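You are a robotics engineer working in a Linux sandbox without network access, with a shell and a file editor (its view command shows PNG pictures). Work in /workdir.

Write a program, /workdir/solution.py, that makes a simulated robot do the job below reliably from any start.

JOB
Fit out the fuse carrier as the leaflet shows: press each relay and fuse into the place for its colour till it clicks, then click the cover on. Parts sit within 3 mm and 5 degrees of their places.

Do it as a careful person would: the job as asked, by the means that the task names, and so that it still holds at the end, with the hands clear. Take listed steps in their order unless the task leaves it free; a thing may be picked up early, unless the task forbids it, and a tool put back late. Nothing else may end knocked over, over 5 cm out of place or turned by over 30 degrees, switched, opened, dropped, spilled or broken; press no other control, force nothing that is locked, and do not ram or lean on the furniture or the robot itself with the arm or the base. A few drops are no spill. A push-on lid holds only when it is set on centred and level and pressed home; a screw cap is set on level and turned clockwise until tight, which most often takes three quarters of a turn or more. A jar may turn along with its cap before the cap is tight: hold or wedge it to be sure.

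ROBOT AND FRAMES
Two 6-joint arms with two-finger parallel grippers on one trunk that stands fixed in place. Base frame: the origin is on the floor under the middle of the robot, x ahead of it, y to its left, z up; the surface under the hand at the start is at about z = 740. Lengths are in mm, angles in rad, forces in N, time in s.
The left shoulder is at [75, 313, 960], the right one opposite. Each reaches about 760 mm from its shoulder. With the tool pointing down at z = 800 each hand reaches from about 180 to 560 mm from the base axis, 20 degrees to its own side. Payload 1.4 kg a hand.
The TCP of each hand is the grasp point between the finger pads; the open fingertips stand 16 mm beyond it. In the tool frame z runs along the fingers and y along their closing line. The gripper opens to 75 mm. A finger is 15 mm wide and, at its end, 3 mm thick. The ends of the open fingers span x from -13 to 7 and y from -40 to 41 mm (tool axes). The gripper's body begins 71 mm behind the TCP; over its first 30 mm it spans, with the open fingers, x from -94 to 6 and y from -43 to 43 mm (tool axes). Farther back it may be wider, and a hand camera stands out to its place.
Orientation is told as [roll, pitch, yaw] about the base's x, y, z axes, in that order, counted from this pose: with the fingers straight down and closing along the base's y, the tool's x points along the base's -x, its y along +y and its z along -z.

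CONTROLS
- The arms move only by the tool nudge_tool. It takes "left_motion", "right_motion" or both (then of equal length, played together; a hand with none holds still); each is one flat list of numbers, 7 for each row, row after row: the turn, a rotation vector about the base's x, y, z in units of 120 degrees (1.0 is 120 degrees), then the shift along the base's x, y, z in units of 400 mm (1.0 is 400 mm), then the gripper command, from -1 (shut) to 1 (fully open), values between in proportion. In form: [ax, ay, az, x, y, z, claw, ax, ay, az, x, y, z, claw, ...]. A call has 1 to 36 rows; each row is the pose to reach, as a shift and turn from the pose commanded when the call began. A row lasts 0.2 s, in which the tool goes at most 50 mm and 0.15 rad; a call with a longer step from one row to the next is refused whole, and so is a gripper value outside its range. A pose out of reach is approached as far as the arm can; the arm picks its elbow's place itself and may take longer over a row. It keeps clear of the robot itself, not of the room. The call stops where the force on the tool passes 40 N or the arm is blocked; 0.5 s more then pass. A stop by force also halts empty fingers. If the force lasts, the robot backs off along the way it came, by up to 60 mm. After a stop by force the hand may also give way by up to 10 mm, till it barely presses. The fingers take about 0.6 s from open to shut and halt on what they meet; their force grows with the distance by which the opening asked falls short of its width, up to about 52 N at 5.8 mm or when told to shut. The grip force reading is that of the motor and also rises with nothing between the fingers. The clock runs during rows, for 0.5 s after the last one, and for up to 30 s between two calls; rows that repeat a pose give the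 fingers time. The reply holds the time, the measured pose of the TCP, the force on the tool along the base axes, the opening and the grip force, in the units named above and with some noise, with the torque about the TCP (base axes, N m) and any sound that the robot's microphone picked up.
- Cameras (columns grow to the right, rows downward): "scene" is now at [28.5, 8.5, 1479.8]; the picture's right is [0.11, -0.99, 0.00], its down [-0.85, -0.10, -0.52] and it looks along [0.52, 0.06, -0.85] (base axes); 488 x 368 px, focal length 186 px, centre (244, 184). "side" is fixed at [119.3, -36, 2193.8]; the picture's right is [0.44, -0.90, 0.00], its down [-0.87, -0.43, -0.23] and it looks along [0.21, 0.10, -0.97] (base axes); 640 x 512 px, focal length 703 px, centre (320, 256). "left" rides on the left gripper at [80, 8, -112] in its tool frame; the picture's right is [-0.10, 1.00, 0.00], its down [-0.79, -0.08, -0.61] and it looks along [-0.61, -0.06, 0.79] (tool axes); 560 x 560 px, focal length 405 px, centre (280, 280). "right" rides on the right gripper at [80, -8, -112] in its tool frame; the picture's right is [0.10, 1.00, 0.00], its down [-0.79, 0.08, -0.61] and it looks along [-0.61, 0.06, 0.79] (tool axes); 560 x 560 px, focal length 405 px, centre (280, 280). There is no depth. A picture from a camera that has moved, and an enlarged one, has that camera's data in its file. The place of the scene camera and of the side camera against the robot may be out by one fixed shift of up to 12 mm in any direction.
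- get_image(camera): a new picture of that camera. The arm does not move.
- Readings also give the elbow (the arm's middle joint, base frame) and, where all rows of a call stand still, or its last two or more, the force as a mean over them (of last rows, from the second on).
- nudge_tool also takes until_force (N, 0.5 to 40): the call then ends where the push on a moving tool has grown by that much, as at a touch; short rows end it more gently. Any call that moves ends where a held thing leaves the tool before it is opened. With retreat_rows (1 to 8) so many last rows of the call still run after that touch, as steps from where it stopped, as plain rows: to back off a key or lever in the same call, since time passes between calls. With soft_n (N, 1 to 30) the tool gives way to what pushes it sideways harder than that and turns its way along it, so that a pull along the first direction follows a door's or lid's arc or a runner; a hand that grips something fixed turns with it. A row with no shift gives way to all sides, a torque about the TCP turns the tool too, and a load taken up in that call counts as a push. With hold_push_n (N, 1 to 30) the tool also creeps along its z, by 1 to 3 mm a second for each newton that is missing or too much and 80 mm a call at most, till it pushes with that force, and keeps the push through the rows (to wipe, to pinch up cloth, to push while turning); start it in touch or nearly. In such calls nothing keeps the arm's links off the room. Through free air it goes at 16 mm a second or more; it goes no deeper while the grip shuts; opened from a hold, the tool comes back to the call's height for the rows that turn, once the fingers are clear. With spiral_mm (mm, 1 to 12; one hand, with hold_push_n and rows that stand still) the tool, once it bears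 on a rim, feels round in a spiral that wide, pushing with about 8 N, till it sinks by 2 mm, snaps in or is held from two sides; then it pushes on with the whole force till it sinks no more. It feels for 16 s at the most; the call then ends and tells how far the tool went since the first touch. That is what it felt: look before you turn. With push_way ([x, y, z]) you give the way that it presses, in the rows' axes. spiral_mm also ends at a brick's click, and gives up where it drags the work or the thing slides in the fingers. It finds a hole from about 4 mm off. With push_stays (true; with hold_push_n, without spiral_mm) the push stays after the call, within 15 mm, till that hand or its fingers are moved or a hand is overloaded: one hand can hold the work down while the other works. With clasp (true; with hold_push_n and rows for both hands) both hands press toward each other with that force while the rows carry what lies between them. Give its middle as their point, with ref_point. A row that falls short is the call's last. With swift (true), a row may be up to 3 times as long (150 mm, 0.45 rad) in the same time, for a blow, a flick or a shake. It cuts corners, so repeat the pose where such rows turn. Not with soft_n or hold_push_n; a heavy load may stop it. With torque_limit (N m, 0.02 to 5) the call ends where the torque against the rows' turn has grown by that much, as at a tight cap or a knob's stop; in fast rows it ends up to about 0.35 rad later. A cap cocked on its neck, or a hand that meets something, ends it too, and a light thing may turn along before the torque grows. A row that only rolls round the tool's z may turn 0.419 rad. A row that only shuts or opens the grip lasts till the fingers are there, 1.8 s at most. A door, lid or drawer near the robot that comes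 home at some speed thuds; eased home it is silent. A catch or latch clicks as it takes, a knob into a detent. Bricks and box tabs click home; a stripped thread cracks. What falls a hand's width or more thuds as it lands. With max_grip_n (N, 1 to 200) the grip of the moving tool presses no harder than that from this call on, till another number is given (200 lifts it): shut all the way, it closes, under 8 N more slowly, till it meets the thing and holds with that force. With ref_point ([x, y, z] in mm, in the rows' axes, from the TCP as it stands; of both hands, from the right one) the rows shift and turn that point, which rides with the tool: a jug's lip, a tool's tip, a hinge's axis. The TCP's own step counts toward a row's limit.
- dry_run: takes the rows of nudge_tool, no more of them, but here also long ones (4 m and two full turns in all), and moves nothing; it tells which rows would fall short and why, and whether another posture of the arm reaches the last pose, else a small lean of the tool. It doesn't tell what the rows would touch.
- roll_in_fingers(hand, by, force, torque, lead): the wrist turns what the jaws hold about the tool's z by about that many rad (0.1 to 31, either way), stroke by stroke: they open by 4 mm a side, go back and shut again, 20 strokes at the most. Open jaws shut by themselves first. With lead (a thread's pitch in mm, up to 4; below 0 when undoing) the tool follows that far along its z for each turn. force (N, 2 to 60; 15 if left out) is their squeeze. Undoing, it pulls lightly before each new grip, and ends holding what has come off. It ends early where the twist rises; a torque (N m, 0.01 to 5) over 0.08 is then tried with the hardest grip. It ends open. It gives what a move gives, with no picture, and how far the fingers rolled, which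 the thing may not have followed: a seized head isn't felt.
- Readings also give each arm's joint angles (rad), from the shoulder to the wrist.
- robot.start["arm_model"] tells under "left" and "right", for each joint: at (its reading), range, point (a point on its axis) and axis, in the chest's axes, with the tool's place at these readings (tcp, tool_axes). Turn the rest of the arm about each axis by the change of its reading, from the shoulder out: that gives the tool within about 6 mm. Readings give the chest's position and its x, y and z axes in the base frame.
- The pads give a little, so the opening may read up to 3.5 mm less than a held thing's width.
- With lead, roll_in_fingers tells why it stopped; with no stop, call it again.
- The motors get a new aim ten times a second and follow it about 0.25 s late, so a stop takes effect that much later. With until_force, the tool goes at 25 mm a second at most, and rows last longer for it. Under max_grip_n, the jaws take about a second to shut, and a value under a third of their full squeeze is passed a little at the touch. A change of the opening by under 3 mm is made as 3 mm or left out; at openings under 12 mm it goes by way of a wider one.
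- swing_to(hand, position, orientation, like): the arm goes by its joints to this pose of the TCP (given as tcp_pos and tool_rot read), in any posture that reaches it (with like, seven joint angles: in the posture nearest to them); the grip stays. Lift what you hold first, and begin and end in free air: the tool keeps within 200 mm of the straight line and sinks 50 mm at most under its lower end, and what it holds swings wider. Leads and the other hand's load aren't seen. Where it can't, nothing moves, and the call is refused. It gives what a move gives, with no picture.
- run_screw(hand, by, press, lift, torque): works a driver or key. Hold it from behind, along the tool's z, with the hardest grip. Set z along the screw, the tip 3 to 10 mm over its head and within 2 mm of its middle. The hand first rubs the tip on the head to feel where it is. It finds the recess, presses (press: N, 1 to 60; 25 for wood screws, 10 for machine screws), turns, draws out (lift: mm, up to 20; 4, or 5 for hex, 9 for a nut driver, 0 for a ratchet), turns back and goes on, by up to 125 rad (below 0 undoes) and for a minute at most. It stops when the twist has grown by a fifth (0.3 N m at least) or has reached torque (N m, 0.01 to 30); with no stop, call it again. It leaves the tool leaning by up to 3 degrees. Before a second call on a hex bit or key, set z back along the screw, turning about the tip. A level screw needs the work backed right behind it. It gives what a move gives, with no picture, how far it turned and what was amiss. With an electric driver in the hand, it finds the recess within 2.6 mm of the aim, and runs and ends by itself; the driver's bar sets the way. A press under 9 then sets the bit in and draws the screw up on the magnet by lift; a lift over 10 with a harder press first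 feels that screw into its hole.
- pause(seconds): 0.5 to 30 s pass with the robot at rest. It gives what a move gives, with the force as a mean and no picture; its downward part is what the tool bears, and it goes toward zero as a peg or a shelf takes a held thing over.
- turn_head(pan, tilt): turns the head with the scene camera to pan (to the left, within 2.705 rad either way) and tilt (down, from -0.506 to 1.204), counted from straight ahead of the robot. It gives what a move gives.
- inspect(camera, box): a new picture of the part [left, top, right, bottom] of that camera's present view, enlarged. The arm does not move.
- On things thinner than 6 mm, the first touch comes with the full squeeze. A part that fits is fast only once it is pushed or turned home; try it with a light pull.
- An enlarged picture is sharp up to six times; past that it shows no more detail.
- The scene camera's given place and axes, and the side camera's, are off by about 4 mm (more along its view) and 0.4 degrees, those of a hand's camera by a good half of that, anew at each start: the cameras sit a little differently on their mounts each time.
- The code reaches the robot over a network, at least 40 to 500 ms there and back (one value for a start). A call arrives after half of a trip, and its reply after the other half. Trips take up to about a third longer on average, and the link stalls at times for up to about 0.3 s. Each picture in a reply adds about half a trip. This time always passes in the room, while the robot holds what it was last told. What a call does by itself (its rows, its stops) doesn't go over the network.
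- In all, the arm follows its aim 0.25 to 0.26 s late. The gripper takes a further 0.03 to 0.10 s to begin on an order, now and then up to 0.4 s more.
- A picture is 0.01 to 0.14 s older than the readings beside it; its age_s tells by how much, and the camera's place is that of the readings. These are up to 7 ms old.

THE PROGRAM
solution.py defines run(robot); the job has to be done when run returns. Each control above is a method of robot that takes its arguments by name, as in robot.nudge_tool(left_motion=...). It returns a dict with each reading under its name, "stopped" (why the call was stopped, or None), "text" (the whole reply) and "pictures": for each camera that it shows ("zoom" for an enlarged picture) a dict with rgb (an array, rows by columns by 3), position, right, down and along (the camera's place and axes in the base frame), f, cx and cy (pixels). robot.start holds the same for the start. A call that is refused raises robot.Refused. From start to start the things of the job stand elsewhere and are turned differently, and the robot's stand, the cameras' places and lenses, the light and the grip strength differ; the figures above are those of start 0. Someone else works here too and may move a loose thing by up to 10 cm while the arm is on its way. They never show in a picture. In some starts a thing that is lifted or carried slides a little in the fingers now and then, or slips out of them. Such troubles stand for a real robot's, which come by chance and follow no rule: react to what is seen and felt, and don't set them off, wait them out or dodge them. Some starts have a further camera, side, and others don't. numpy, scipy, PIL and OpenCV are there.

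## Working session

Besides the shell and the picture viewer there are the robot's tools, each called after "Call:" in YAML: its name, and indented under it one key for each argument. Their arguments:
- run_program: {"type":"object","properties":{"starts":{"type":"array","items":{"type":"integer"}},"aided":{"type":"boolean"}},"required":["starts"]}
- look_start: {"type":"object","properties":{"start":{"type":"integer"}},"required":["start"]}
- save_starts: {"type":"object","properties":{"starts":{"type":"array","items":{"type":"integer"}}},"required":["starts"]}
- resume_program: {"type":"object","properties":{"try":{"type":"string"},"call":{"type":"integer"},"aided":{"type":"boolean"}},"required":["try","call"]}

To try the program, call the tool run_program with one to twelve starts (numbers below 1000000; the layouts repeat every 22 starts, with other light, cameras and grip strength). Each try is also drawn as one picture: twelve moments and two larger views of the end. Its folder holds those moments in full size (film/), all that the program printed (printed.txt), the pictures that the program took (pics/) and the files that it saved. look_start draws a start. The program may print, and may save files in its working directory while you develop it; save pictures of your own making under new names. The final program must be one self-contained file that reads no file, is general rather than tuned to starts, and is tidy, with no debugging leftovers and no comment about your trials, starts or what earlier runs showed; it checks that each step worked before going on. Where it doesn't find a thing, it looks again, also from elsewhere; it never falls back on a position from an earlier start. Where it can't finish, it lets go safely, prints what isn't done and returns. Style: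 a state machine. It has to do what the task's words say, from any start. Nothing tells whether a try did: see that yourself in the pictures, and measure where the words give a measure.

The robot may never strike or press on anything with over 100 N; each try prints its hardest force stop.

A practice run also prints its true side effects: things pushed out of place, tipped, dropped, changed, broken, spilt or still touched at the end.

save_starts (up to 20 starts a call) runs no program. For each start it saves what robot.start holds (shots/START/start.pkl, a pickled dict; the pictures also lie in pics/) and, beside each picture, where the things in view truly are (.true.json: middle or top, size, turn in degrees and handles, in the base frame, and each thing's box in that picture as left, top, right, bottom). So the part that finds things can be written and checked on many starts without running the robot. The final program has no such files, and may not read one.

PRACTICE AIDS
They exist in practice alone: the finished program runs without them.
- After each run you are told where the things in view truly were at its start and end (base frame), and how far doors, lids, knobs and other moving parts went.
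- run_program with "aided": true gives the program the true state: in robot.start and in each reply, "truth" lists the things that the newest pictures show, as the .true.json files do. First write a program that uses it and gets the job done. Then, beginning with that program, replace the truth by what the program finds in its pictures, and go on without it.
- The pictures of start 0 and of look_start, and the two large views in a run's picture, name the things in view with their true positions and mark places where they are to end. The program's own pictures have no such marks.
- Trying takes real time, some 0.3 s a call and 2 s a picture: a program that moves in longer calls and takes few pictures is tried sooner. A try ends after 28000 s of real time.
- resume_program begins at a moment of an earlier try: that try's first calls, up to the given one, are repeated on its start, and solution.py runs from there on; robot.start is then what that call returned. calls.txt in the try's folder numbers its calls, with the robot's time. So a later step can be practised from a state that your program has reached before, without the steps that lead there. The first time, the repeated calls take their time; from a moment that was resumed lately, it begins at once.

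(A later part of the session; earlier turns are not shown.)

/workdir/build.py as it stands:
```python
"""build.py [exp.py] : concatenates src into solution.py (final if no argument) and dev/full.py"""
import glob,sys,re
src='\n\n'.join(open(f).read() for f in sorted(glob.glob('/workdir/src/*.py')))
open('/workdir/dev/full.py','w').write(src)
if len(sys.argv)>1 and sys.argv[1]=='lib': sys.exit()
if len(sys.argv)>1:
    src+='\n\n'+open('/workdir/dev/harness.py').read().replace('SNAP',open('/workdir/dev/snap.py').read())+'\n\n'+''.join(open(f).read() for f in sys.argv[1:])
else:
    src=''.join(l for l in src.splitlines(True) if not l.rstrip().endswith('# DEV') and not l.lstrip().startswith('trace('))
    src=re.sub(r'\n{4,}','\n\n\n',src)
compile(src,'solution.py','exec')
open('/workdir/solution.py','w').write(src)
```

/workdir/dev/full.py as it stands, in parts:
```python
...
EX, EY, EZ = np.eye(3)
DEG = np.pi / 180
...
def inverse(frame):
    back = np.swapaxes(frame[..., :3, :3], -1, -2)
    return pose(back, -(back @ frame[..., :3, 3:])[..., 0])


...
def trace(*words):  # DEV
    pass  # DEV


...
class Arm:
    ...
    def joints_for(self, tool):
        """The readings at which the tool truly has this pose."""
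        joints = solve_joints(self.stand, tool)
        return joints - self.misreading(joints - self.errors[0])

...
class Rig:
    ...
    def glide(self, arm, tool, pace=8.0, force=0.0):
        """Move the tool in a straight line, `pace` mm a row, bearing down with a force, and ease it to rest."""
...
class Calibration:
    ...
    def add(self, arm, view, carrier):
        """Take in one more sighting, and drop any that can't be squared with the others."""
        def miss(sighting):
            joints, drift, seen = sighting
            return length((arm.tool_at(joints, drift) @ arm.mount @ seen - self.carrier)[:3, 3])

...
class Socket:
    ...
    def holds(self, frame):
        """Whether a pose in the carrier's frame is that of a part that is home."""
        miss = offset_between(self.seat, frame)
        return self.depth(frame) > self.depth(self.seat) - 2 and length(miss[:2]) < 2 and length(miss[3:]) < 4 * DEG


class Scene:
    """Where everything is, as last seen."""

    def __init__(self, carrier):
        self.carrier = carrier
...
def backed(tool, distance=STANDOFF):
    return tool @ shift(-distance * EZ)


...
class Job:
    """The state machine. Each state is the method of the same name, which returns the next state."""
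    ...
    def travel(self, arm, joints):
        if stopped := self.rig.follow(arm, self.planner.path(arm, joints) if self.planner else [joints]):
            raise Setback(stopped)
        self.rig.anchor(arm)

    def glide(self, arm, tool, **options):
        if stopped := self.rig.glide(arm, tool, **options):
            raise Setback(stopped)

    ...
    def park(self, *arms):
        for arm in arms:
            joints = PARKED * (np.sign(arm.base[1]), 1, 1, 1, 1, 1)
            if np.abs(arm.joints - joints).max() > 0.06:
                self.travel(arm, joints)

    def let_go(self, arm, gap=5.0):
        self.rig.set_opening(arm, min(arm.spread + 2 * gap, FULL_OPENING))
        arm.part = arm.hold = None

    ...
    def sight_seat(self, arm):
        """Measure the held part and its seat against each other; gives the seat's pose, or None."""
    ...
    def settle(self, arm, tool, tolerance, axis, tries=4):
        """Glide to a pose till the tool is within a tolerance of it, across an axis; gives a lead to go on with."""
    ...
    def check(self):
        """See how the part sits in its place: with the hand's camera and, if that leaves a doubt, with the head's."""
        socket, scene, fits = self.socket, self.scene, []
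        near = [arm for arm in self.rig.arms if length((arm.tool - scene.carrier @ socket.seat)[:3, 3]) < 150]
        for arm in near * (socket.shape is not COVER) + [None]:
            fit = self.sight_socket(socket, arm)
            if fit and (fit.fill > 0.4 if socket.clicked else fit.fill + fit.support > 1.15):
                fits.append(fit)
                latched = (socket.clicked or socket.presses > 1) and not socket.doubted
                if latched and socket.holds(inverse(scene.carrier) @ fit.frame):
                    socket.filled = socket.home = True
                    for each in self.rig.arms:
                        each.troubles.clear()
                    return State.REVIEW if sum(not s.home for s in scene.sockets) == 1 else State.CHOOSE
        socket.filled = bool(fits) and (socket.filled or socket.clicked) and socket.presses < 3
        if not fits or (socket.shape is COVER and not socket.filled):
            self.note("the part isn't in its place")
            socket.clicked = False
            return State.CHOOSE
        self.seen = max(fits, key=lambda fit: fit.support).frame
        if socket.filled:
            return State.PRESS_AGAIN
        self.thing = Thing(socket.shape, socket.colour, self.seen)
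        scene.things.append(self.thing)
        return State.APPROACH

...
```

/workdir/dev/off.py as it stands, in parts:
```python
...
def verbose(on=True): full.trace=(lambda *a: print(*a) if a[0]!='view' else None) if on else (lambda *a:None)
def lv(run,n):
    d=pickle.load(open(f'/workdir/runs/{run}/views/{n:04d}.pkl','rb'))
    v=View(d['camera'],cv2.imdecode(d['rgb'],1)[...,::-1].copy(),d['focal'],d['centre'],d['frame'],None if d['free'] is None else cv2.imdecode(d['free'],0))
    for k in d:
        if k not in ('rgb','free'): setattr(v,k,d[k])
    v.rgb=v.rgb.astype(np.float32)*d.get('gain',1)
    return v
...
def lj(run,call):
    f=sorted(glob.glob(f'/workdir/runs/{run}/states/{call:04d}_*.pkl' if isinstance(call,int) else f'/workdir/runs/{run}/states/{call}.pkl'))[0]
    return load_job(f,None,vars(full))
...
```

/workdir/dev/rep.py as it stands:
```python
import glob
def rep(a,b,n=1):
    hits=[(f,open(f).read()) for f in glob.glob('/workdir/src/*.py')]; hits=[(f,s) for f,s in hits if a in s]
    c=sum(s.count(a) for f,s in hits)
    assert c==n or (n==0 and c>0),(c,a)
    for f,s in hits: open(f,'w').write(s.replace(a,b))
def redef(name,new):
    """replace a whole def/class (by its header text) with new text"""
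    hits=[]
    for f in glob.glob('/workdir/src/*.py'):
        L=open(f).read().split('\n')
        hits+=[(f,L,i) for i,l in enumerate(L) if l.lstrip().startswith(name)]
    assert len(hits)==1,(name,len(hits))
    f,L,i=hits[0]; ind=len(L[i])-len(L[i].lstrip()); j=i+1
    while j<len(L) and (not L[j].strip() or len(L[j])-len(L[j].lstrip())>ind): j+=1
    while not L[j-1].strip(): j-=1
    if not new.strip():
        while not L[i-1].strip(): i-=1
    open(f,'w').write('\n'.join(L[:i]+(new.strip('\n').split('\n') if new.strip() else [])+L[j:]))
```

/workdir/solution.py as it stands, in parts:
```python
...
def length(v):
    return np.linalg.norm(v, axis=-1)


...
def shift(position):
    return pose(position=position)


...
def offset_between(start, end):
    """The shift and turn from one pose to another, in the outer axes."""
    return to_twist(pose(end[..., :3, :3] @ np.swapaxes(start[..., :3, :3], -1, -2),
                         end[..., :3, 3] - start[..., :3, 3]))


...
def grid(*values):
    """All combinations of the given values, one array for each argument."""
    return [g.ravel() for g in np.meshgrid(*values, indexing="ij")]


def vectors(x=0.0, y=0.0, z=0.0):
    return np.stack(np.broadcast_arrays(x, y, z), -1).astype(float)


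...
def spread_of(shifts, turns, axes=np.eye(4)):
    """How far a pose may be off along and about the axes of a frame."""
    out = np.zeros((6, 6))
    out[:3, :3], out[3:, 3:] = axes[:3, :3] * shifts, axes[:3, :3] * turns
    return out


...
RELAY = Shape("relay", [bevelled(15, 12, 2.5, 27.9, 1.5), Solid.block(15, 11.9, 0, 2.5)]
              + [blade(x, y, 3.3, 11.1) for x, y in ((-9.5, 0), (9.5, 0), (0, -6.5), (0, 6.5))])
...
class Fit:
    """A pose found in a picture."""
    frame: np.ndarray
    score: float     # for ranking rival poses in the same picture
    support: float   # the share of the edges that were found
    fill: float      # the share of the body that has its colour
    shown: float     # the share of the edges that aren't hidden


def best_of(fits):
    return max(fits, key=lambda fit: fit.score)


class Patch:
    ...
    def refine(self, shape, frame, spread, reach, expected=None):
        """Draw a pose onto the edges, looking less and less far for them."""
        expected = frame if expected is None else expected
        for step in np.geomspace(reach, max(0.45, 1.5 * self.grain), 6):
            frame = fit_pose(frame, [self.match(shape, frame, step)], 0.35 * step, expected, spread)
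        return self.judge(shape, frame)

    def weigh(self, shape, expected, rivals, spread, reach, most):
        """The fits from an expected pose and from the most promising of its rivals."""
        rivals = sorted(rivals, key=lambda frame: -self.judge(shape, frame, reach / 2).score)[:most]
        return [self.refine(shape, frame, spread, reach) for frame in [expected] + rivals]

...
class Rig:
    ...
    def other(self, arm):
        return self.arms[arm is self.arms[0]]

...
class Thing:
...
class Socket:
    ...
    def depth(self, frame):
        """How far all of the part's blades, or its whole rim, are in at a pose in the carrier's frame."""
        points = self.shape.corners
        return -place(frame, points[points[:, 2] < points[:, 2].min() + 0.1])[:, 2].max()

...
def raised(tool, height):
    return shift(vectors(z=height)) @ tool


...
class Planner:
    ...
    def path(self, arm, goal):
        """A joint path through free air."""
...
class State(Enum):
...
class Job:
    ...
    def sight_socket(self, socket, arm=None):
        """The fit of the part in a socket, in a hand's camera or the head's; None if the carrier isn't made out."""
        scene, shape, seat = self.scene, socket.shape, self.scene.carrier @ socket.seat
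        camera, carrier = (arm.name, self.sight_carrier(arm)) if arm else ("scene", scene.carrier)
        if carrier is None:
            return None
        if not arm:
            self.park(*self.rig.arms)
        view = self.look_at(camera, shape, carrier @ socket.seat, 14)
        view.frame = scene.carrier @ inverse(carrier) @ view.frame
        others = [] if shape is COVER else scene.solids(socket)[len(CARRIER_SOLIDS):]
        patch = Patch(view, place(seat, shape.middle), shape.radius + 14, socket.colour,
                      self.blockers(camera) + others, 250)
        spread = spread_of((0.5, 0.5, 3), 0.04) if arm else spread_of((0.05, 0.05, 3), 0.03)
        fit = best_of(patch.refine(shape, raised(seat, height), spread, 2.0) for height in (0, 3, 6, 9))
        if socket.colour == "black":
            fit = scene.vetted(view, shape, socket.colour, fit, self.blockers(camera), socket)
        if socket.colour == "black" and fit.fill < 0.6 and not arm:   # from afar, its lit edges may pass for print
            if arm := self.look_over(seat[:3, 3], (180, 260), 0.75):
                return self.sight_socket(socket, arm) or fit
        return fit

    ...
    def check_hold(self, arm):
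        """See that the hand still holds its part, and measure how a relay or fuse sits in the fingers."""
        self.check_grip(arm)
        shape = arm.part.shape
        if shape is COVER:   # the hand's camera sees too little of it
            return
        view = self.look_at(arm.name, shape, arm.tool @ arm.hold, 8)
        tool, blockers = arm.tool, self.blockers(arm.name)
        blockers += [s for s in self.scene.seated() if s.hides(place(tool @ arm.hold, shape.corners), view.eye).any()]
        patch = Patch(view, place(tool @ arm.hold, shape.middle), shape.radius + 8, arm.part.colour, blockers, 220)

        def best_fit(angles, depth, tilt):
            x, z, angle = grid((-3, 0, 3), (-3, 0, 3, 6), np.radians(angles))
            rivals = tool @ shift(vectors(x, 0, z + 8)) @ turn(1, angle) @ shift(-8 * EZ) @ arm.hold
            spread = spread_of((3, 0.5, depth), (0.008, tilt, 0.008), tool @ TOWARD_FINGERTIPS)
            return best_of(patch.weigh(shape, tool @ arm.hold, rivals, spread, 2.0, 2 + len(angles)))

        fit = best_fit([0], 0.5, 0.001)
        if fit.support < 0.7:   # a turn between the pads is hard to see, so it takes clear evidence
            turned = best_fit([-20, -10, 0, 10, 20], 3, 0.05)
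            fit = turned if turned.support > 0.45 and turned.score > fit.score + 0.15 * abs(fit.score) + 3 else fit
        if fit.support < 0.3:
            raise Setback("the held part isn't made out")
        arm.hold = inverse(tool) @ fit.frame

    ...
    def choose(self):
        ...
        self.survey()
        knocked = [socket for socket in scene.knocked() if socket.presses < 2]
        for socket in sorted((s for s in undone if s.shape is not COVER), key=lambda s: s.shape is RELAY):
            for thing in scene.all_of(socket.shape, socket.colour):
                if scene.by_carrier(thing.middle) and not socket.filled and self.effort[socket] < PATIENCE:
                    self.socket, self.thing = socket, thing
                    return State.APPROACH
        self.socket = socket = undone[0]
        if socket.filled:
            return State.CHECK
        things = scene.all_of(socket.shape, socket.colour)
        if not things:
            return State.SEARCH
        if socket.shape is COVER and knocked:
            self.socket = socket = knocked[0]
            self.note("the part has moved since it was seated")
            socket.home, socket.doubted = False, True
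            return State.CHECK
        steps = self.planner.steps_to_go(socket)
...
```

```bash
cd /workdir; python - <<'E'
import sys; sys.path.insert(0,'dev')
from rep import *
rep('''    shown: float     # the share of the edges that aren't hidden
''','''    shown: float     # the share of the edges that aren't hidden

    def clearly_beats(self, other):
        return self.support > 0.45 and self.score > other.score + 0.15 * abs(other.score) + 3
''')
rep('''turned if turned.support > 0.45 and turned.score > fit.score + 0.15 * abs(fit.score) + 3 else fit''','''turned if turned.clearly_beats(fit) else fit''')
rep('''        fit = best_of(patch.refine(shape, raised(seat, height), spread, 2.0) for height in (0, 3, 6, 9))
''','''        fit = best_of(patch.refine(shape, raised(seat, height), spread, 2.0) for height in (0, 3, 6, 9))
        if shape is RELAY and not socket.clicked:   # it may stand on its blades beside the slots
            standing, steps = raised(seat, socket.depth(socket.seat)), np.arange(-12, 13, 3)
            rivals = standing @ shift(vectors(*grid(steps, steps)))
            beside = best_of(patch.weigh(shape, standing, rivals, spread_of((3, 3, 0.3), (0.01, 0.01, 0.1)), 2.0, 8))
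            fit = beside if beside.clearly_beats(fit) else fit
''')
rep('''        if socket.filled:
            return State.PRESS_AGAIN
        self.thing = Thing(socket.shape, socket.colour, self.seen)''','''        aside = length(offset_between(scene.carrier @ socket.seat, self.seen)[:2])
        socket.filled = socket.filled and (socket.shape is not RELAY or aside < 2.5)
        if socket.filled:
            return State.PRESS_AGAIN
        self.thing = Thing(socket.shape, socket.colour, self.seen)''')
E
python build.py lib; grep -n "^def vectors" -A4 solution.py; grep -n "^def spread_of" -A6 solution.py; grep -n "def refit" -A16 solution.py; grep -n "^RESTS" -A5 solution.py
cat > /tmp/chk/fp.py <<'E'
import sys,os; sys.path.insert(0,'/workdir/dev')
from off import *
verbose(False)
R=[]
_cb=Fit.clearly_beats
def cb(s,o): R.append((s.score,o.score,s.support,o.support)); return _cb(s,o)
full.Fit.clearly_beats=cb
for run in sys.argv[1:]:
    calls={}
    for l in open(f'/workdir/runs/{run}/log.txt'):
        w=l.split()
        if len(w)>4 and w[3]=='STATE': calls[int(w[0][1:])]=int(w[1][1:])
    out={'hand':[],'head':[]}
    for f in sorted(glob.glob(f'/workdir/runs/{run}/states/*_CHECK.pkl')+glob.glob(f'/workdir/runs/{run}/states/*_REVIEW.pkl')):
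        name=os.path.basename(f)[:-4]; job=lj(run,name); n=[calls[int(name[:4])]]
        def look(camera,points=None):
            n[0]+=1; v=lv(run,n[0]); assert v.camera==camera; return v
        job.rig.look=look; job.park=lambda *a:None; job.look_over=lambda *a:None
        if 'CHECK' in name:
            s=job.socket
            near=[a for a in job.rig.arms if length((a.tool-job.scene.carrier@s.seat)[:3,3])<150]
            todo=[(s,near[0])] if s.shape is RELAY and s.clicked and near else []
        else: todo=[(s,None) for s in job.scene.sockets[:4]]
        for s,arm in todo:
            s.clicked=False; R.clear()
            try: fit=job.sight_socket(s,arm)
            except AssertionError: continue
            if not R: continue
            off=offset_between(job.scene.carrier@s.seat,fit.frame)
            out['hand' if arm else 'head'].append(f'{R[0][0]/R[0][1]:.2f}'+('!'+s.name+str(off[:3].round(1)) if length(off[:2])>2.5 or off[2]>3 else ''))
    print(run,*(k+' '+' '.join(v) for k,v in out.items()),flush=True)
E
(OMP_NUM_THREADS=1 python /tmp/chk/fp.py 065_start170 065_start171 065_start176 061_start12 061_start164 061_start19 061_start5 060_start162 060_start164 053_start10 053_start12 > /tmp/chk/a.txt 2>&1 &
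OMP_NUM_THREADS=1 python /tmp/chk/fp.py 053_start18 053_start21 045_start10 045_start120 045_start32 043_start110 043_start208 043_start235 043_start242 043_start248 043_start287 > /tmp/chk/b.txt 2>&1; wait); cat /tmp/chk/a.txt /tmp/chk/b.txt
```

```text
102:def vectors(x=0.0, y=0.0, z=0.0):
103-    return np.stack(np.broadcast_arrays(x, y, z), -1).astype(float)
104-
105-
106-def corners(xs, ys, zs):
360:def spread_of(shifts, turns, axes=np.eye(4)):
361-    """How far a pose may be off along and about the axes of a frame."""
362-    out = np.zeros((6, 6))
363-    out[:3, :3], out[3:, 3:] = axes[:3, :3] * shifts, axes[:3, :3] * turns
364-    return out
365-
366-
1476:    def refit(self, view, thing, blockers):
1477-        """Look for a known thing near where it was."""
1478-        shape = thing.shape
1479-        if shape is COVER and thing.frame[2, 3] > self.table + 3:
1480-            return self.refit_propped(view, thing.frame, blockers)
1481-        others = self.maskers(thing.colour, place(thing.frame, shape.corners)[:, 2].min(), thing)
1482-        patch = Patch(view, thing.middle, 1.3 * shape.radius + 16, thing.colour, others + blockers)
1483-        fit = patch.refine(shape, thing.frame, self.looseness(shape), 3 + 0.02 * shape.radius)
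1484-        return self.vetted(view, shape, thing.colour, fit, blockers, thing)
1485-
1486:    def refit_propped(self, view, frame, blockers):
1487-        """The fit of a cover that doesn't lie flat, whose roll and distance from the head are thus unsure."""
1488-        middle = place(frame, COVER.middle)
1489-        nearer, roll = grid(np.arange(-24, 25, 4), np.arange(-12, 13, 6) * DEG)
1490-        rivals = (shift(np.outer(nearer, unit(self.overview.eye - middle))) @ frame
1491-                  @ shift(COVER.middle) @ turn(0, roll) @ shift(-COVER.middle))
1492-        patch = Patch(view, middle, COVER.radius + 40, "dark", blockers)
1493-        fits = patch.weigh(COVER, frame, rivals, spread_of(5, 0.06), 4, 10)
1494-        handles = [patch.judge(HANDLE, fit.frame, 0.8) for fit in fits]   # the handle tells it from the carrier
1495-        return best_of(replace(fit, score=fit.score + handle.score, support=min(fit.support, handle.support))
1496-                       for fit, handle in zip(fits, handles))
1497-
1498-    def find_propped(self, view, blockers):
1499-        """Unless the cover is plainly seen, look for its handle on top of the other things, as after a fall."""
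1500-        cover = next(iter(self.all_of(COVER)), None)
1501-        least = max(self.refit(view, cover, blockers).support + 0.1, 0.5) if cover else 0.5
1502-        known = blockers + [solid for leaflet in self.all_of(LEAFLET) for solid in leaflet.solids()]
605:RESTS = {FUSE: [turn(1, np.pi / 2), turn(0, np.pi / 2), turn(0, np.pi), np.eye(4)],
606-         RELAY: [turn(0, np.pi / 2), turn(1, np.pi / 2), turn(0, np.pi), np.eye(4)]}
607-
608-
609-# ------------------------------------------------------- recognising things
610-# Pictures are balanced so that the table has TABLE_COLOUR.
/tmp/chk/fp.py:30: RuntimeWarning: invalid value encountered in scalar divide
  out['hand' if arm else 'head'].append(f'{R[0][0]/R[0][1]:.2f}'+('!'+s.name+str(off[:3].round(1)) if length(off[:2])>2.5 or off[2]>3 else ''))
065_start170 hand 0.55 0.26 0.56 0.28 head nan 1.00 nan 1.00
065_start171 hand 0.36 0.68 0.73 0.58 head 0.89 0.97 10.32 0.98
065_start176 hand 0.50 0.69 0.69 0.20 head nan nan 0.98 1.09 0.94
061_start12 hand 0.49 -0.08 0.72 head 1.01
061_start164 hand 0.67 0.55 -0.17 head nan
061_start19 hand 0.26 0.40 0.81 head 1.00
061_start5 hand 0.36 0.35 0.66 head 1.00
060_start162 hand -0.11 0.41 0.61 0.19 head 0.78 1.03 0.88 0.99
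060_start164 hand 0.66 0.30 0.45 0.19 head 0.86 0.94 0.81 1.01
053_start10 hand 0.38 0.19 head 0.87 1.01
053_start12 hand 0.60 0.59 head 0.99 1.00
053_start18 hand 0.65 0.27 0.52 head 0.97 0.99 0.93 0.78
053_start21 hand 0.20 0.50 0.83 head 1.02 1.01 0.87 0.96
045_start10 hand 0.36 0.34 0.13 0.36 head 0.86 0.79 1.02 1.01
045_start120 hand 0.69 0.31 -0.11 0.20 head 0.89 0.97 1.07 1.01
045_start32 hand 0.46 0.32 0.20 0.34 head 0.85 0.94 1.04 1.01
/tmp/chk/fp.py:30: RuntimeWarning: invalid value encountered in scalar divide
  out['hand' if arm else 'head'].append(f'{R[0][0]/R[0][1]:.2f}'+('!'+s.name+str(off[:3].round(1)) if length(off[:2])>2.5 or off[2]>3 else ''))
043_start110 hand 0.69 0.59 0.63 0.50 head nan 0.99 17.28 0.97
043_start208 hand 0.69 0.66 0.35 0.53 0.72 head 0.89 0.97 0.91 0.98 1.01 0.90 0.99
043_start235 hand 0.74 0.58 0.77 0.54 head nan 0.98 1.05 1.01
/tmp/chk/fp.py:30: RuntimeWarning: divide by zero encountered in scalar divide
  out['hand' if arm else 'head'].append(f'{R[0][0]/R[0][1]:.2f}'+('!'+s.name+str(off[:3].round(1)) if length(off[:2])>2.5 or off[2]>3 else ''))
043_start242 hand 0.89 0.55 0.72 0.33 0.76 0.75 0.74 0.44 head nan 0.99 0.94 0.99 inf 1.00 1.02 0.94
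043_start248 hand 0.20 0.30 -0.20 0.54 head 1.01 0.96 1.07 0.99
043_start287 hand 0.70 0.46 0.44 0.11 head nan 1.00 nan 1.01
```

```bash
cd /workdir; python - <<'E'
import sys; sys.path.insert(0,'dev')
from rep import *
rep('''        aside = length(offset_between(scene.carrier @ socket.seat, self.seen)[:2])
        socket.filled = socket.filled and (socket.shape is not RELAY or aside < 2.5)
''','')
rep('''                    return State.REVIEW if sum(not s.home for s in scene.sockets) == 1 else State.CHOOSE
''','''                    return State.REVIEW if sum(not s.home for s in scene.sockets) == 1 else State.CHOOSE
                if socket.missed_by(inverse(scene.carrier) @ fit.frame):
                    socket.filled, fits = False, [fit]
                    break
''')
rep('''length(miss[:2]) < 2 and length(miss[3:]) < 4 * DEG
''','''length(miss[:2]) < 2 and length(miss[3:]) < 4 * DEG

    def missed_by(self, frame):
        """Whether a pose in the carrier's frame is that of a relay on its blades beside the slots."""
        aside = length(offset_between(self.seat, frame)[:2])
        return self.shape is RELAY and not self.clicked and self.depth(frame) < 2 and aside > 2.5
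''')
E
cat > dev/beside.py <<'E'
MOST_EFFORT = 110
_set_in, _done = Job.set_in, set()
def _beside(self):
    socket, arm = self.socket, self.holder
    if socket.name in _done or socket.shape is not RELAY:
        return _set_in(self)
    _done.add(socket.name)
    rng = np.random.default_rng(int(abs(self.scene.carrier[1, 3]) * 100) + len(_done))
    off = np.r_[rng.choice([-1, 1], 2) * rng.uniform(3, 9, 2), 0]
    entry = socket.depth(socket.seat)
    self.park(self.rig.other(arm))
    tool = self.scene.carrier @ self.reach.frame @ inverse(arm.hold)
    self.travel(arm, arm.joints_for(raised(tool, entry + 36)))
    self.glide(arm, raised(tool, entry + 10))
    seat = self.sight_seat(arm)
    if seat is None: return _set_in(self)
    tool = seat @ shift(off) @ inverse(arm.hold)
    self.settle(arm, raised(tool, entry + 4), 1.0, EZ, 3)
    self.glide(arm, raised(tool, entry - 2.5), pace=1.5)
    trace('INJECTED', socket.name, seat[:3, :3] @ off)
    self.let_go(arm, 4.0)
    socket.filled, socket.doubted, socket.presses, socket.shades = True, False, 0, None
    self.glide(arm, backed(arm.tool))
    return State.CHECK
Job.set_in = _beside
_choose = Job.choose
def _relays_only(self):
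    return State.FINISH if all(s.home for s in self.scene.sockets[:4]) else _choose(self)
Job.choose = _relays_only
E
python build.py dev/beside.py; diff -r /tmp/src_066 src
```

```text
diff -r /tmp/src_066/f_sight.py src/f_sight.py
55a56,58
>     def clearly_beats(self, other):
>         return self.support > 0.45 and self.score > other.score + 0.15 * abs(other.score) + 3
> 
diff -r /tmp/src_066/j_scene.py src/j_scene.py
70a71,75
>     def missed_by(self, frame):
>         """Whether a pose in the carrier's frame is that of a relay on its blades beside the slots."""
>         aside = length(offset_between(self.seat, frame)[:2])
>         return self.shape is RELAY and not self.clicked and self.depth(frame) < 2 and aside > 2.5
> 
diff -r /tmp/src_066/l_job.py src/l_job.py
209a210,214
>         if shape is RELAY and not socket.clicked:   # it may stand on its blades beside the slots
>             standing, steps = raised(seat, socket.depth(socket.seat)), np.arange(-12, 13, 3)
>             rivals = standing @ shift(vectors(*grid(steps, steps)))
>             beside = best_of(patch.weigh(shape, standing, rivals, spread_of((3, 3, 0.3), (0.01, 0.01, 0.1)), 2.0, 8))
>             fit = beside if beside.clearly_beats(fit) else fit
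243c248
<             fit = turned if turned.support > 0.45 and turned.score > fit.score + 0.15 * abs(fit.score) + 3 else fit
---
>             fit = turned if turned.clearly_beats(fit) else fit
629a635,637
>                 if socket.missed_by(inverse(scene.carrier) @ fit.frame):
>                     socket.filled, fits = False, [fit]
>                     break
```

Call:
run_program:
  starts: [188,189,192,194]
  aided: true

```text
start 188: the program ran to its end; ended at 696 s after 450 calls; force stops 0; side effects: none; picture: runs/069_start188/film.png
truly, at the start (base frame, mm): blade fuse middle [345.0, 168.0, 744.0], turned 1.0 degrees; blade fuse middle [327.0, 2.0, 744.0], turned 106.0 degrees; blade fuse middle [344.0, 88.0, 744.0], turned -56.0 degrees; blade fuse middle [389.0, -151.0, 744.0], turned 21.0 degrees; blade fuse middle [483.0, 339.0, 744.0], turned 36.0 degrees; blade fuse middle [582.0, 166.0, 744.0], turned -87.0 degrees; blade fuse middle [682.0, 315.0, 744.0], turned -73.0 degrees; blade fuse middle [396.0, 35.0, 744.0], turned -4.0 degrees; relay middle [549.0, -269.0, 752.0], turned 86.0 degrees; relay middle [441.0, -250.0, 756.0], turned -18.0 degrees; relay middle [607.0, -263.0, 752.0], turned -97.0 degrees; relay middle [507.0, -298.0, 752.0], turned 113.0 degrees; fuse cover middle [647.0, -456.0, 773.0], turned 16.0 degrees; relay rack middle [413.0, -384.0, 750.0], turned -95.0 degrees; fuse rack middle [499.0, 181.0, 750.0], turned -95.0 degrees
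truly, at the end (base frame, mm): blade fuse middle [345.0, 168.0, 744.0], turned 1.0 degrees; blade fuse middle [327.0, 2.0, 744.0], turned 106.0 degrees; blade fuse middle [344.0, 88.0, 744.0], turned -56.0 degrees; blade fuse middle [389.0, -151.0, 744.0], turned 21.0 degrees; blade fuse middle [483.0, 339.0, 744.0], turned 36.0 degrees; blade fuse middle [582.0, 166.0, 744.0], turned -87.0 degrees; blade fuse middle [682.0, 315.0, 744.0], turned -73.0 degrees; blade fuse middle [396.0, 35.0, 744.0], turned -4.0 degrees; relay middle [524.0, -121.0, 789.0], turned 85.0 degrees; relay middle [529.0, -65.0, 789.0], turned 85.0 degrees; relay middle [534.0, -9.0, 789.0], turned -95.0 degrees; relay middle [519.0, -176.0, 789.0], turned 85.0 degrees; fuse cover middle [647.0, -456.0, 773.0], turned 16.0 degrees; relay rack middle [413.0, -384.0, 750.0], turned -95.0 degrees
Not done: F1, F2, F3, F4, F5, F6, F7, F8, cover.

start 189: the program ran to its end; ended at 701 s after 497 calls; force stops 0; side effects: none; picture: runs/069_start189/film.png
truly, at the start (base frame, mm): blade fuse middle [224.0, 414.0, 744.0], turned 117.0 degrees; blade fuse middle [588.0, 303.0, 744.0], turned -70.0 degrees; blade fuse middle [581.0, 246.0, 744.0], turned 21.0 degrees; blade fuse middle [291.0, 248.0, 744.0], turned -110.0 degrees; blade fuse middle [377.0, 521.0, 744.0], turned 79.0 degrees; blade fuse middle [505.0, 358.0, 744.0], turned -113.0 degrees; blade fuse middle [244.0, 190.0, 744.0], turned 75.0 degrees; blade fuse middle [328.0, 53.0, 744.0], turned -89.0 degrees; relay middle [563.0, -177.0, 752.0], turned -88.0 degrees; relay middle [595.0, -261.0, 752.0], turned 172.0 degrees; relay middle [379.0, -224.0, 752.0], turned -35.0 degrees; relay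 middle [589.0, 174.0, 752.0], turned -123.0 degrees; fuse cover middle [708.0, -108.0, 773.0], turned -68.0 degrees; fuse rack middle [390.0, 389.0, 750.0], turned -76.0 degrees; relay rack middle [493.0, -173.0, 750.0], turned -76.0 degrees; leaflet middle [740.0, 297.0, 873.0], turned -80.0 degrees
truly, at the end (base frame, mm): blade fuse middle [224.0, 414.0, 744.0], turned 117.0 degrees; blade fuse middle [588.0, 303.0, 744.0], turned -70.0 degrees; blade fuse middle [350.0, -55.0, 744.0], turned 15.0 degrees; blade fuse middle [291.0, 248.0, 744.0], turned -110.0 degrees; blade fuse middle [377.0, 521.0, 744.0], turned 79.0 degrees; blade fuse middle [505.0, 358.0, 744.0], turned -113.0 degrees; blade fuse middle [244.0, 190.0, 744.0], turned 75.0 degrees; blade fuse middle [328.0, 53.0, 744.0], turned -89.0 degrees; relay middle [512.0, 112.0, 789.0], turned -76.0 degrees; relay middle [499.0, 166.0, 789.0], turned -76.0 degrees; relay middle [485.0, 221.0, 789.0], turned 104.0 degrees; relay middle [526.0, 58.0, 789.0], turned 104.0 degrees; fuse cover middle [708.0, -108.0, 773.0], turned -68.0 degrees; fuse rack middle [390.0, 389.0, 750.0], turned -76.0 degrees
Not done: F1, F2, F3, F4, F5, F6, F7, F8, cover.
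Setbacks on the way: K2: the thing isn't where it was.

start 192: the program ran to its end; ended at 1293 s after 750 calls; force stops 0; side effects: none; picture: runs/069_start192/film.png
truly, at the start (base frame, mm): blade fuse middle [666.0, 364.0, 744.0], turned -20.0 degrees; blade fuse middle [367.0, 202.0, 744.0], turned -162.0 degrees; blade fuse middle [453.0, 49.0, 744.0], turned -127.0 degrees; blade fuse middle [384.0, -41.0, 744.0], turned -176.0 degrees; blade fuse middle [633.0, -43.0, 747.0], turned -1.0 degrees; blade fuse middle [334.0, 61.0, 744.0], turned -25.0 degrees; blade fuse middle [522.0, 187.0, 749.0], turned 89.0 degrees; blade fuse middle [674.0, 39.0, 744.0], turned -129.0 degrees; relay middle [579.0, -388.0, 758.0], turned 2.0 degrees; relay middle [406.0, -114.0, 752.0], turned -144.0 degrees; relay middle [403.0, -334.0, 752.0], turned -72.0 degrees; relay middle [425.0, 151.0, 752.0], turned -173.0 degrees; fuse cover middle [760.0, -352.0, 773.0], turned 74.0 degrees; fuse rack middle [525.0, 296.0, 750.0], turned -91.0 degrees; relay rack middle [553.0, -268.0, 750.0], turned -59.0 degrees
truly, at the end (base frame, mm): blade fuse middle [666.0, 364.0, 744.0], turned -20.0 degrees; blade fuse middle [367.0, 202.0, 744.0], turned -162.0 degrees; blade fuse middle [453.0, 49.0, 744.0], turned -127.0 degrees; blade fuse middle [384.0, -41.0, 744.0], turned -176.0 degrees; blade fuse middle [632.0, -209.0, 744.0], turned 18.0 degrees; blade fuse middle [334.0, 61.0, 744.0], turned -25.0 degrees; blade fuse middle [522.0, 187.0, 749.0], turned 89.0 degrees; blade fuse middle [351.0, 139.0, 744.0], turned -96.0 degrees; relay middle [571.0, -3.0, 789.0], turned 89.0 degrees; relay middle [572.0, 53.0, 789.0], turned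 89.0 degrees; relay middle [573.0, 109.0, 789.0], turned -91.0 degrees; relay middle [570.0, -59.0, 789.0], turned 89.0 degrees; fuse cover middle [760.0, -352.0, 773.0], turned 74.0 degrees
Not done: F1, F2, F3, F4, F5, F6, F7, F8, cover.
Setbacks on the way: K1: the thing's pose stays unclear; K1: the part doesn't go in; K1: the part isn't in its place; K2: the thing isn't where it was; K4: the thing isn't where it was.

start 194: the program ran to its end; ended at 954 s after 505 calls; force stops 0; side effects: none; picture: runs/069_start194/film.png
truly, at the start (base frame, mm): blade fuse middle [340.0, 30.0, 744.0], turned -117.0 degrees; blade fuse middle [563.0, 288.0, 744.0], turned 162.0 degrees; blade fuse middle [616.0, 203.0, 744.0], turned -139.0 degrees; blade fuse middle [424.0, 35.0, 748.0], turned -179.0 degrees; blade fuse middle [463.0, 161.0, 744.0], turned 25.0 degrees; blade fuse middle [592.0, 364.0, 744.0], turned -127.0 degrees; blade fuse middle [331.0, 247.0, 744.0], turned -136.0 degrees; blade fuse middle [637.0, 58.0, 744.0], turned -120.0 degrees; relay middle [345.0, -41.0, 752.0], turned 84.0 degrees; relay middle [372.0, -412.0, 752.0], turned -7.0 degrees; relay middle [351.0, -217.0, 752.0], turned 57.0 degrees; relay middle [352.0, 90.0, 752.0], turned 73.0 degrees; fuse cover middle [680.0, -366.0, 773.0], turned 104.0 degrees; relay rack middle [452.0, -313.0, 750.0], turned -89.0 degrees; fuse rack middle [475.0, 258.0, 750.0], turned -89.0 degrees
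truly, at the end (base frame, mm): blade fuse middle [340.0, 30.0, 744.0], turned -117.0 degrees; blade fuse middle [563.0, 288.0, 744.0], turned 162.0 degrees; blade fuse middle [616.0, 203.0, 744.0], turned -139.0 degrees; blade fuse middle [424.0, 35.0, 748.0], turned -179.0 degrees; blade fuse middle [463.0, 161.0, 744.0], turned 25.0 degrees; blade fuse middle [592.0, 364.0, 744.0], turned -127.0 degrees; blade fuse middle [331.0, 247.0, 744.0], turned -136.0 degrees; blade fuse middle [366.0, 161.0, 744.0], turned -125.0 degrees; relay middle [533.0, -39.0, 789.0], turned -89.0 degrees; relay middle [532.0, 17.0, 789.0], turned 92.0 degrees; relay middle [531.0, 73.0, 789.0], turned 92.0 degrees; relay middle [534.0, -95.0, 789.0], turned -89.0 degrees; fuse cover middle [680.0, -366.0, 773.0], turned 104.0 degrees; relay rack middle [452.0, -313.0, 750.0], turned -89.0 degrees
Not done: F1, F2, F3, F4, F5, F6, F7, F8, cover.
Setbacks on the way: K3: stopped in row 17 (right hand): the held thing left the tool; the commanded pose is now the measured one.
```

```bash
cd /workdir; for s in 188 189 192 194; do echo "== $s"; grep "INJECTED\|sits\|SETBACK\|STATE" runs/069_start$s/log.txt | awk '/INJECTED/{printf "\n%s %s", $1, substr($0,index($0,"INJ")); on=1; next} on&&/sits/{printf " {%s}", substr($0,index($0,"sits")+5); if($0~/True/) on=0; next} on&&/STATE/{printf " %s", $5} on&&/SETBACK/{printf " !%s", substr($0,index($0,"SETBACK")+8,40)}'; echo; done
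```

```text
== 188

c170 INJECTED K1 [6.06 7.68 0.03] CHECK {K1 False 0.80 1.00 1.00 [ 6.88 5.36 10.74 -0.06 0.09 1.89]} APPROACH GRASP DECIDE SET_IN PRESS CHECK {K1 True 0.81 1.00 1.00 [-0.13 -0.01 -0.16 -0.3 0.26 -0.3 ]}
c247 INJECTED K2 [8.64 3.03 0.01] CHECK {K2 False 0.28 0.90 0.45 [ 0.08 -0.02 8.71 0.35 -1.28 0.34]} {K2 False 0.60 0.97 1.00 [ 5.47 -0.62 11.12 0.55 -0.16 -0.94]} APPROACH GRASP DECIDE SET_IN PRESS CHECK {K2 True 0.81 0.96 1.00 [-0.4 0.05 0.15 0.36 0.23 0.51]}
c324 INJECTED K3 [8.67 5.38 0. ] CHECK {K3 False 0.79 0.45 1.00 [ 9.32 5.57 10.81 -0.18 -0.09 -1.53]} APPROACH GRASP DECIDE SET_IN PRESS CHECK {K3 True 0.85 1.00 1.00 [-0.68 0.03 -0.03 -0.2 0.83 -0.28]}
c421 INJECTED K4 [-7.52 8.58 -0. ] CHECK {K4 False 0.82 0.96 1.00 [-7.54 6.72 10.96 0.69 -0.02 -0.77]} APPROACH GRASP DECIDE SET_IN PRESS CHECK {K4 True 0.83 0.92 1.00 [-0.39 0.11 -0.18 -0.01 0.2 -0.21]}
== 189

c185 INJECTED K4 [ 5.74 10.12 -0.01] CHECK {K4 False 0.82 0.98 1.00 [ 7.98 8.54 10.69 0.03 -0.18 -0.16]} APPROACH GRASP DECIDE SET_IN PRESS CHECK {K4 True 0.84 0.92 1.00 [-0.72 0. 0.02 0.04 0.57 0.33]}
c265 INJECTED K1 [ 6.01 6.89 -0.01] CHECK {K1 False 0.71 0.83 1.00 [ 6.53 7.53 10.93 0.95 0.09 0.12]} APPROACH GRASP DECIDE SET_IN PRESS CHECK {K1 True 0.78 0.81 1.00 [-0.08 -0.34 -0.47 -0.16 -0.35 0.43]}
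c385 INJECTED K2 [ 5.09 9.45 -0.03] CHECK {K2 False 0.90 0.94 1.00 [ 5.15 6.09 10.74 -0.42 -0.19 -0.03]} APPROACH GRASP DECIDE SET_IN PRESS CHECK {K2 True 0.86 0.93 1.00 [-0.02 -0.1 0.41 -0.02 -0.07 0.15]}
c463 INJECTED K3 [-3.73 -6.23 0.03] CHECK {K3 False 0.36 0.90 1.00 [ 0.06 -0.13 -1.49 2.48 -0.1 0.61]} {K3 False 0.69 0.61 1.00 [-3.08 -6.65 11.02 0.05 -0.46 -0.12]} APPROACH GRASP DECIDE SET_IN PRESS CHECK {K3 True 0.77 0.94 1.00 [-0.12 0.13 -0.29 0.06 0.41 0.2 ]}
== 192

c238 INJECTED K1 [ 4.41 -7.17 0.08] CHECK {K1 False 0.45 1.00 1.00 [ 0.03 -0.35 -0.71 0.31 -0.5 0.19]} {K1 False 0.46 0.87 1.00 [-12.62 -7.91 11.1 0.12 0.1 -0.18]} APPROACH !the thing's pose stays unclear RECOVER CHOOSE APPROACH GRASP DECIDE HAND_OVER DECIDE SET_IN PUT_DOWN CHECK {K1 False 0.35 0.11 1.00 [ 0. -0.01 -0.02 1.47 0.19 0.11]} {K1 False 0.40 0.06 1.00 [-0.06 0.47 -1.09 -0.28 1.81 -0.18]} CHOOSE APPROACH GRASP DECIDE HAND_OVER DECIDE SET_IN PRESS CHECK {K1 True 0.79 1.00 1.00 [-0.1 0.06 -0.13 -0.1 -0.27 -0.2 ]}
c484 INJECTED K2 [ 7.27 -4.88 0.1 ] CHECK {K2 False 0.75 0.97 0.81 [10.73 -3.73 10.8 -0.15 -0.07 -0.09]} APPROACH !the thing isn't where it was RECOVER CHOOSE APPROACH GRASP DECIDE PUT_DOWN APPROACH GRASP DECIDE SET_IN PRESS CHECK {K2 True 0.71 0.95 1.00 [ 0.45 0.01 -0.15 -0.17 -0.32 0.1 ]}
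c609 INJECTED K3 [-4.26 5.99 -0.04] CHECK {K3 False 0.90 0.87 0.43 [-5.34 3.04 10.74 -0.12 -0.02 -0.06]} APPROACH GRASP DECIDE SET_IN PRESS CHECK {K3 True 0.77 1.00 1.00 [-0.23 0.2 -0.01 0.54 0.32 0.43]}
c718 INJECTED K4 [5.85 5.89 0.02] CHECK {K4 False 0.83 0.94 1.00 [ 7.17 5.93 10.6 0.28 0.09 -2.31]} APPROACH GRASP DECIDE SET_IN PRESS CHECK {K4 True 0.84 0.92 1.00 [-0.42 0.09 -0.26 -0.05 0.4 -0.06]}
== 194

c209 INJECTED K1 [-5.68 -6.75 0.01] CHECK {K1 False 0.81 1.00 1.00 [-4.79 -3.99 10.95 0. -0.19 0.77]} APPROACH GRASP DECIDE SET_IN PRESS CHECK {K1 True 0.86 1.00 1.00 [-0.49 0.15 -0.09 0.37 0.33 0.71]}
c270 INJECTED K2 [-4.18 3.02 -0. ] CHECK {K2 False 0.88 0.96 1.00 [ 5.43 4.01 10.61 -0.06 -0.1 0.03]} APPROACH GRASP DECIDE SET_IN PRESS CHECK {K2 True 0.78 0.96 1.00 [-0.35 0.02 0.09 0.56 0.35 0.31]}
c390 INJECTED K3 [-7.38 -5.3 0. ] CHECK {K3 False 0.86 0.90 0.45 [-6.44 -4.15 10.78 -0.15 0.03 3.53]} APPROACH GRASP DECIDE SET_IN PRESS CHECK {K3 True 0.85 1.00 1.00 [-0.53 -0. -0.06 -0.13 0.58 -0.46]}
c470 INJECTED K4 [-6.05 4.43 -0.02] CHECK {K4 False 0.92 0.93 0.55 [-4.99 3.23 10.68 -0.04 -0.03 0.19]} APPROACH GRASP DECIDE SET_IN PRESS CHECK {K4 True 0.86 0.92 1.00 [-0.7 -0.03 -0.07 -0.2 0.66 -0.28]}
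```

```bash
cd /workdir; python build.py && python dev/lint.py; grep -c "trace(\|# DEV\|INJECT\|truth" solution.py; diff /tmp/final_066.py solution.py; cp solution.py /tmp/final_070.py; rm -rf /tmp/src_070; cp -r src /tmp/src_070; rm -rf __pycache__; df -h /workdir | tail -1
```

```text
unused: []
attrs never read: set()
2743 lines; [(120, 0), (125, 0), (130, 0), (135, 0), (140, 0)]
[]
0
663a664,666
>     def clearly_beats(self, other):
>         return self.support > 0.45 and self.score > other.score + 0.15 * abs(other.score) + 3
> 
1299a1303,1307
>     def missed_by(self, frame):
>         """Whether a pose in the carrier's frame is that of a relay on its blades beside the slots."""
>         aside = length(offset_between(self.seat, frame)[:2])
>         return self.shape is RELAY and not self.clicked and self.depth(frame) < 2 and aside > 2.5
> 
2248a2257,2261
>         if shape is RELAY and not socket.clicked:   # it may stand on its blades beside the slots
>             standing, steps = raised(seat, socket.depth(socket.seat)), np.arange(-12, 13, 3)
>             rivals = standing @ shift(vectors(*grid(steps, steps)))
>             beside = best_of(patch.weigh(shape, standing, rivals, spread_of((3, 3, 0.3), (0.01, 0.01, 0.1)), 2.0, 8))
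>             fit = beside if beside.clearly_beats(fit) else fit
2281c2294
<             fit = turned if turned.support > 0.45 and turned.score > fit.score + 0.15 * abs(fit.score) + 3 else fit
---
>             fit = turned if turned.clearly_beats(fit) else fit
2651a2665,2667
>                 if socket.missed_by(inverse(scene.carrier) @ fit.frame):
>                     socket.filled, fits = False, [fit]
>                     break
/dev/vda        252G   17G   65G  21% /
```

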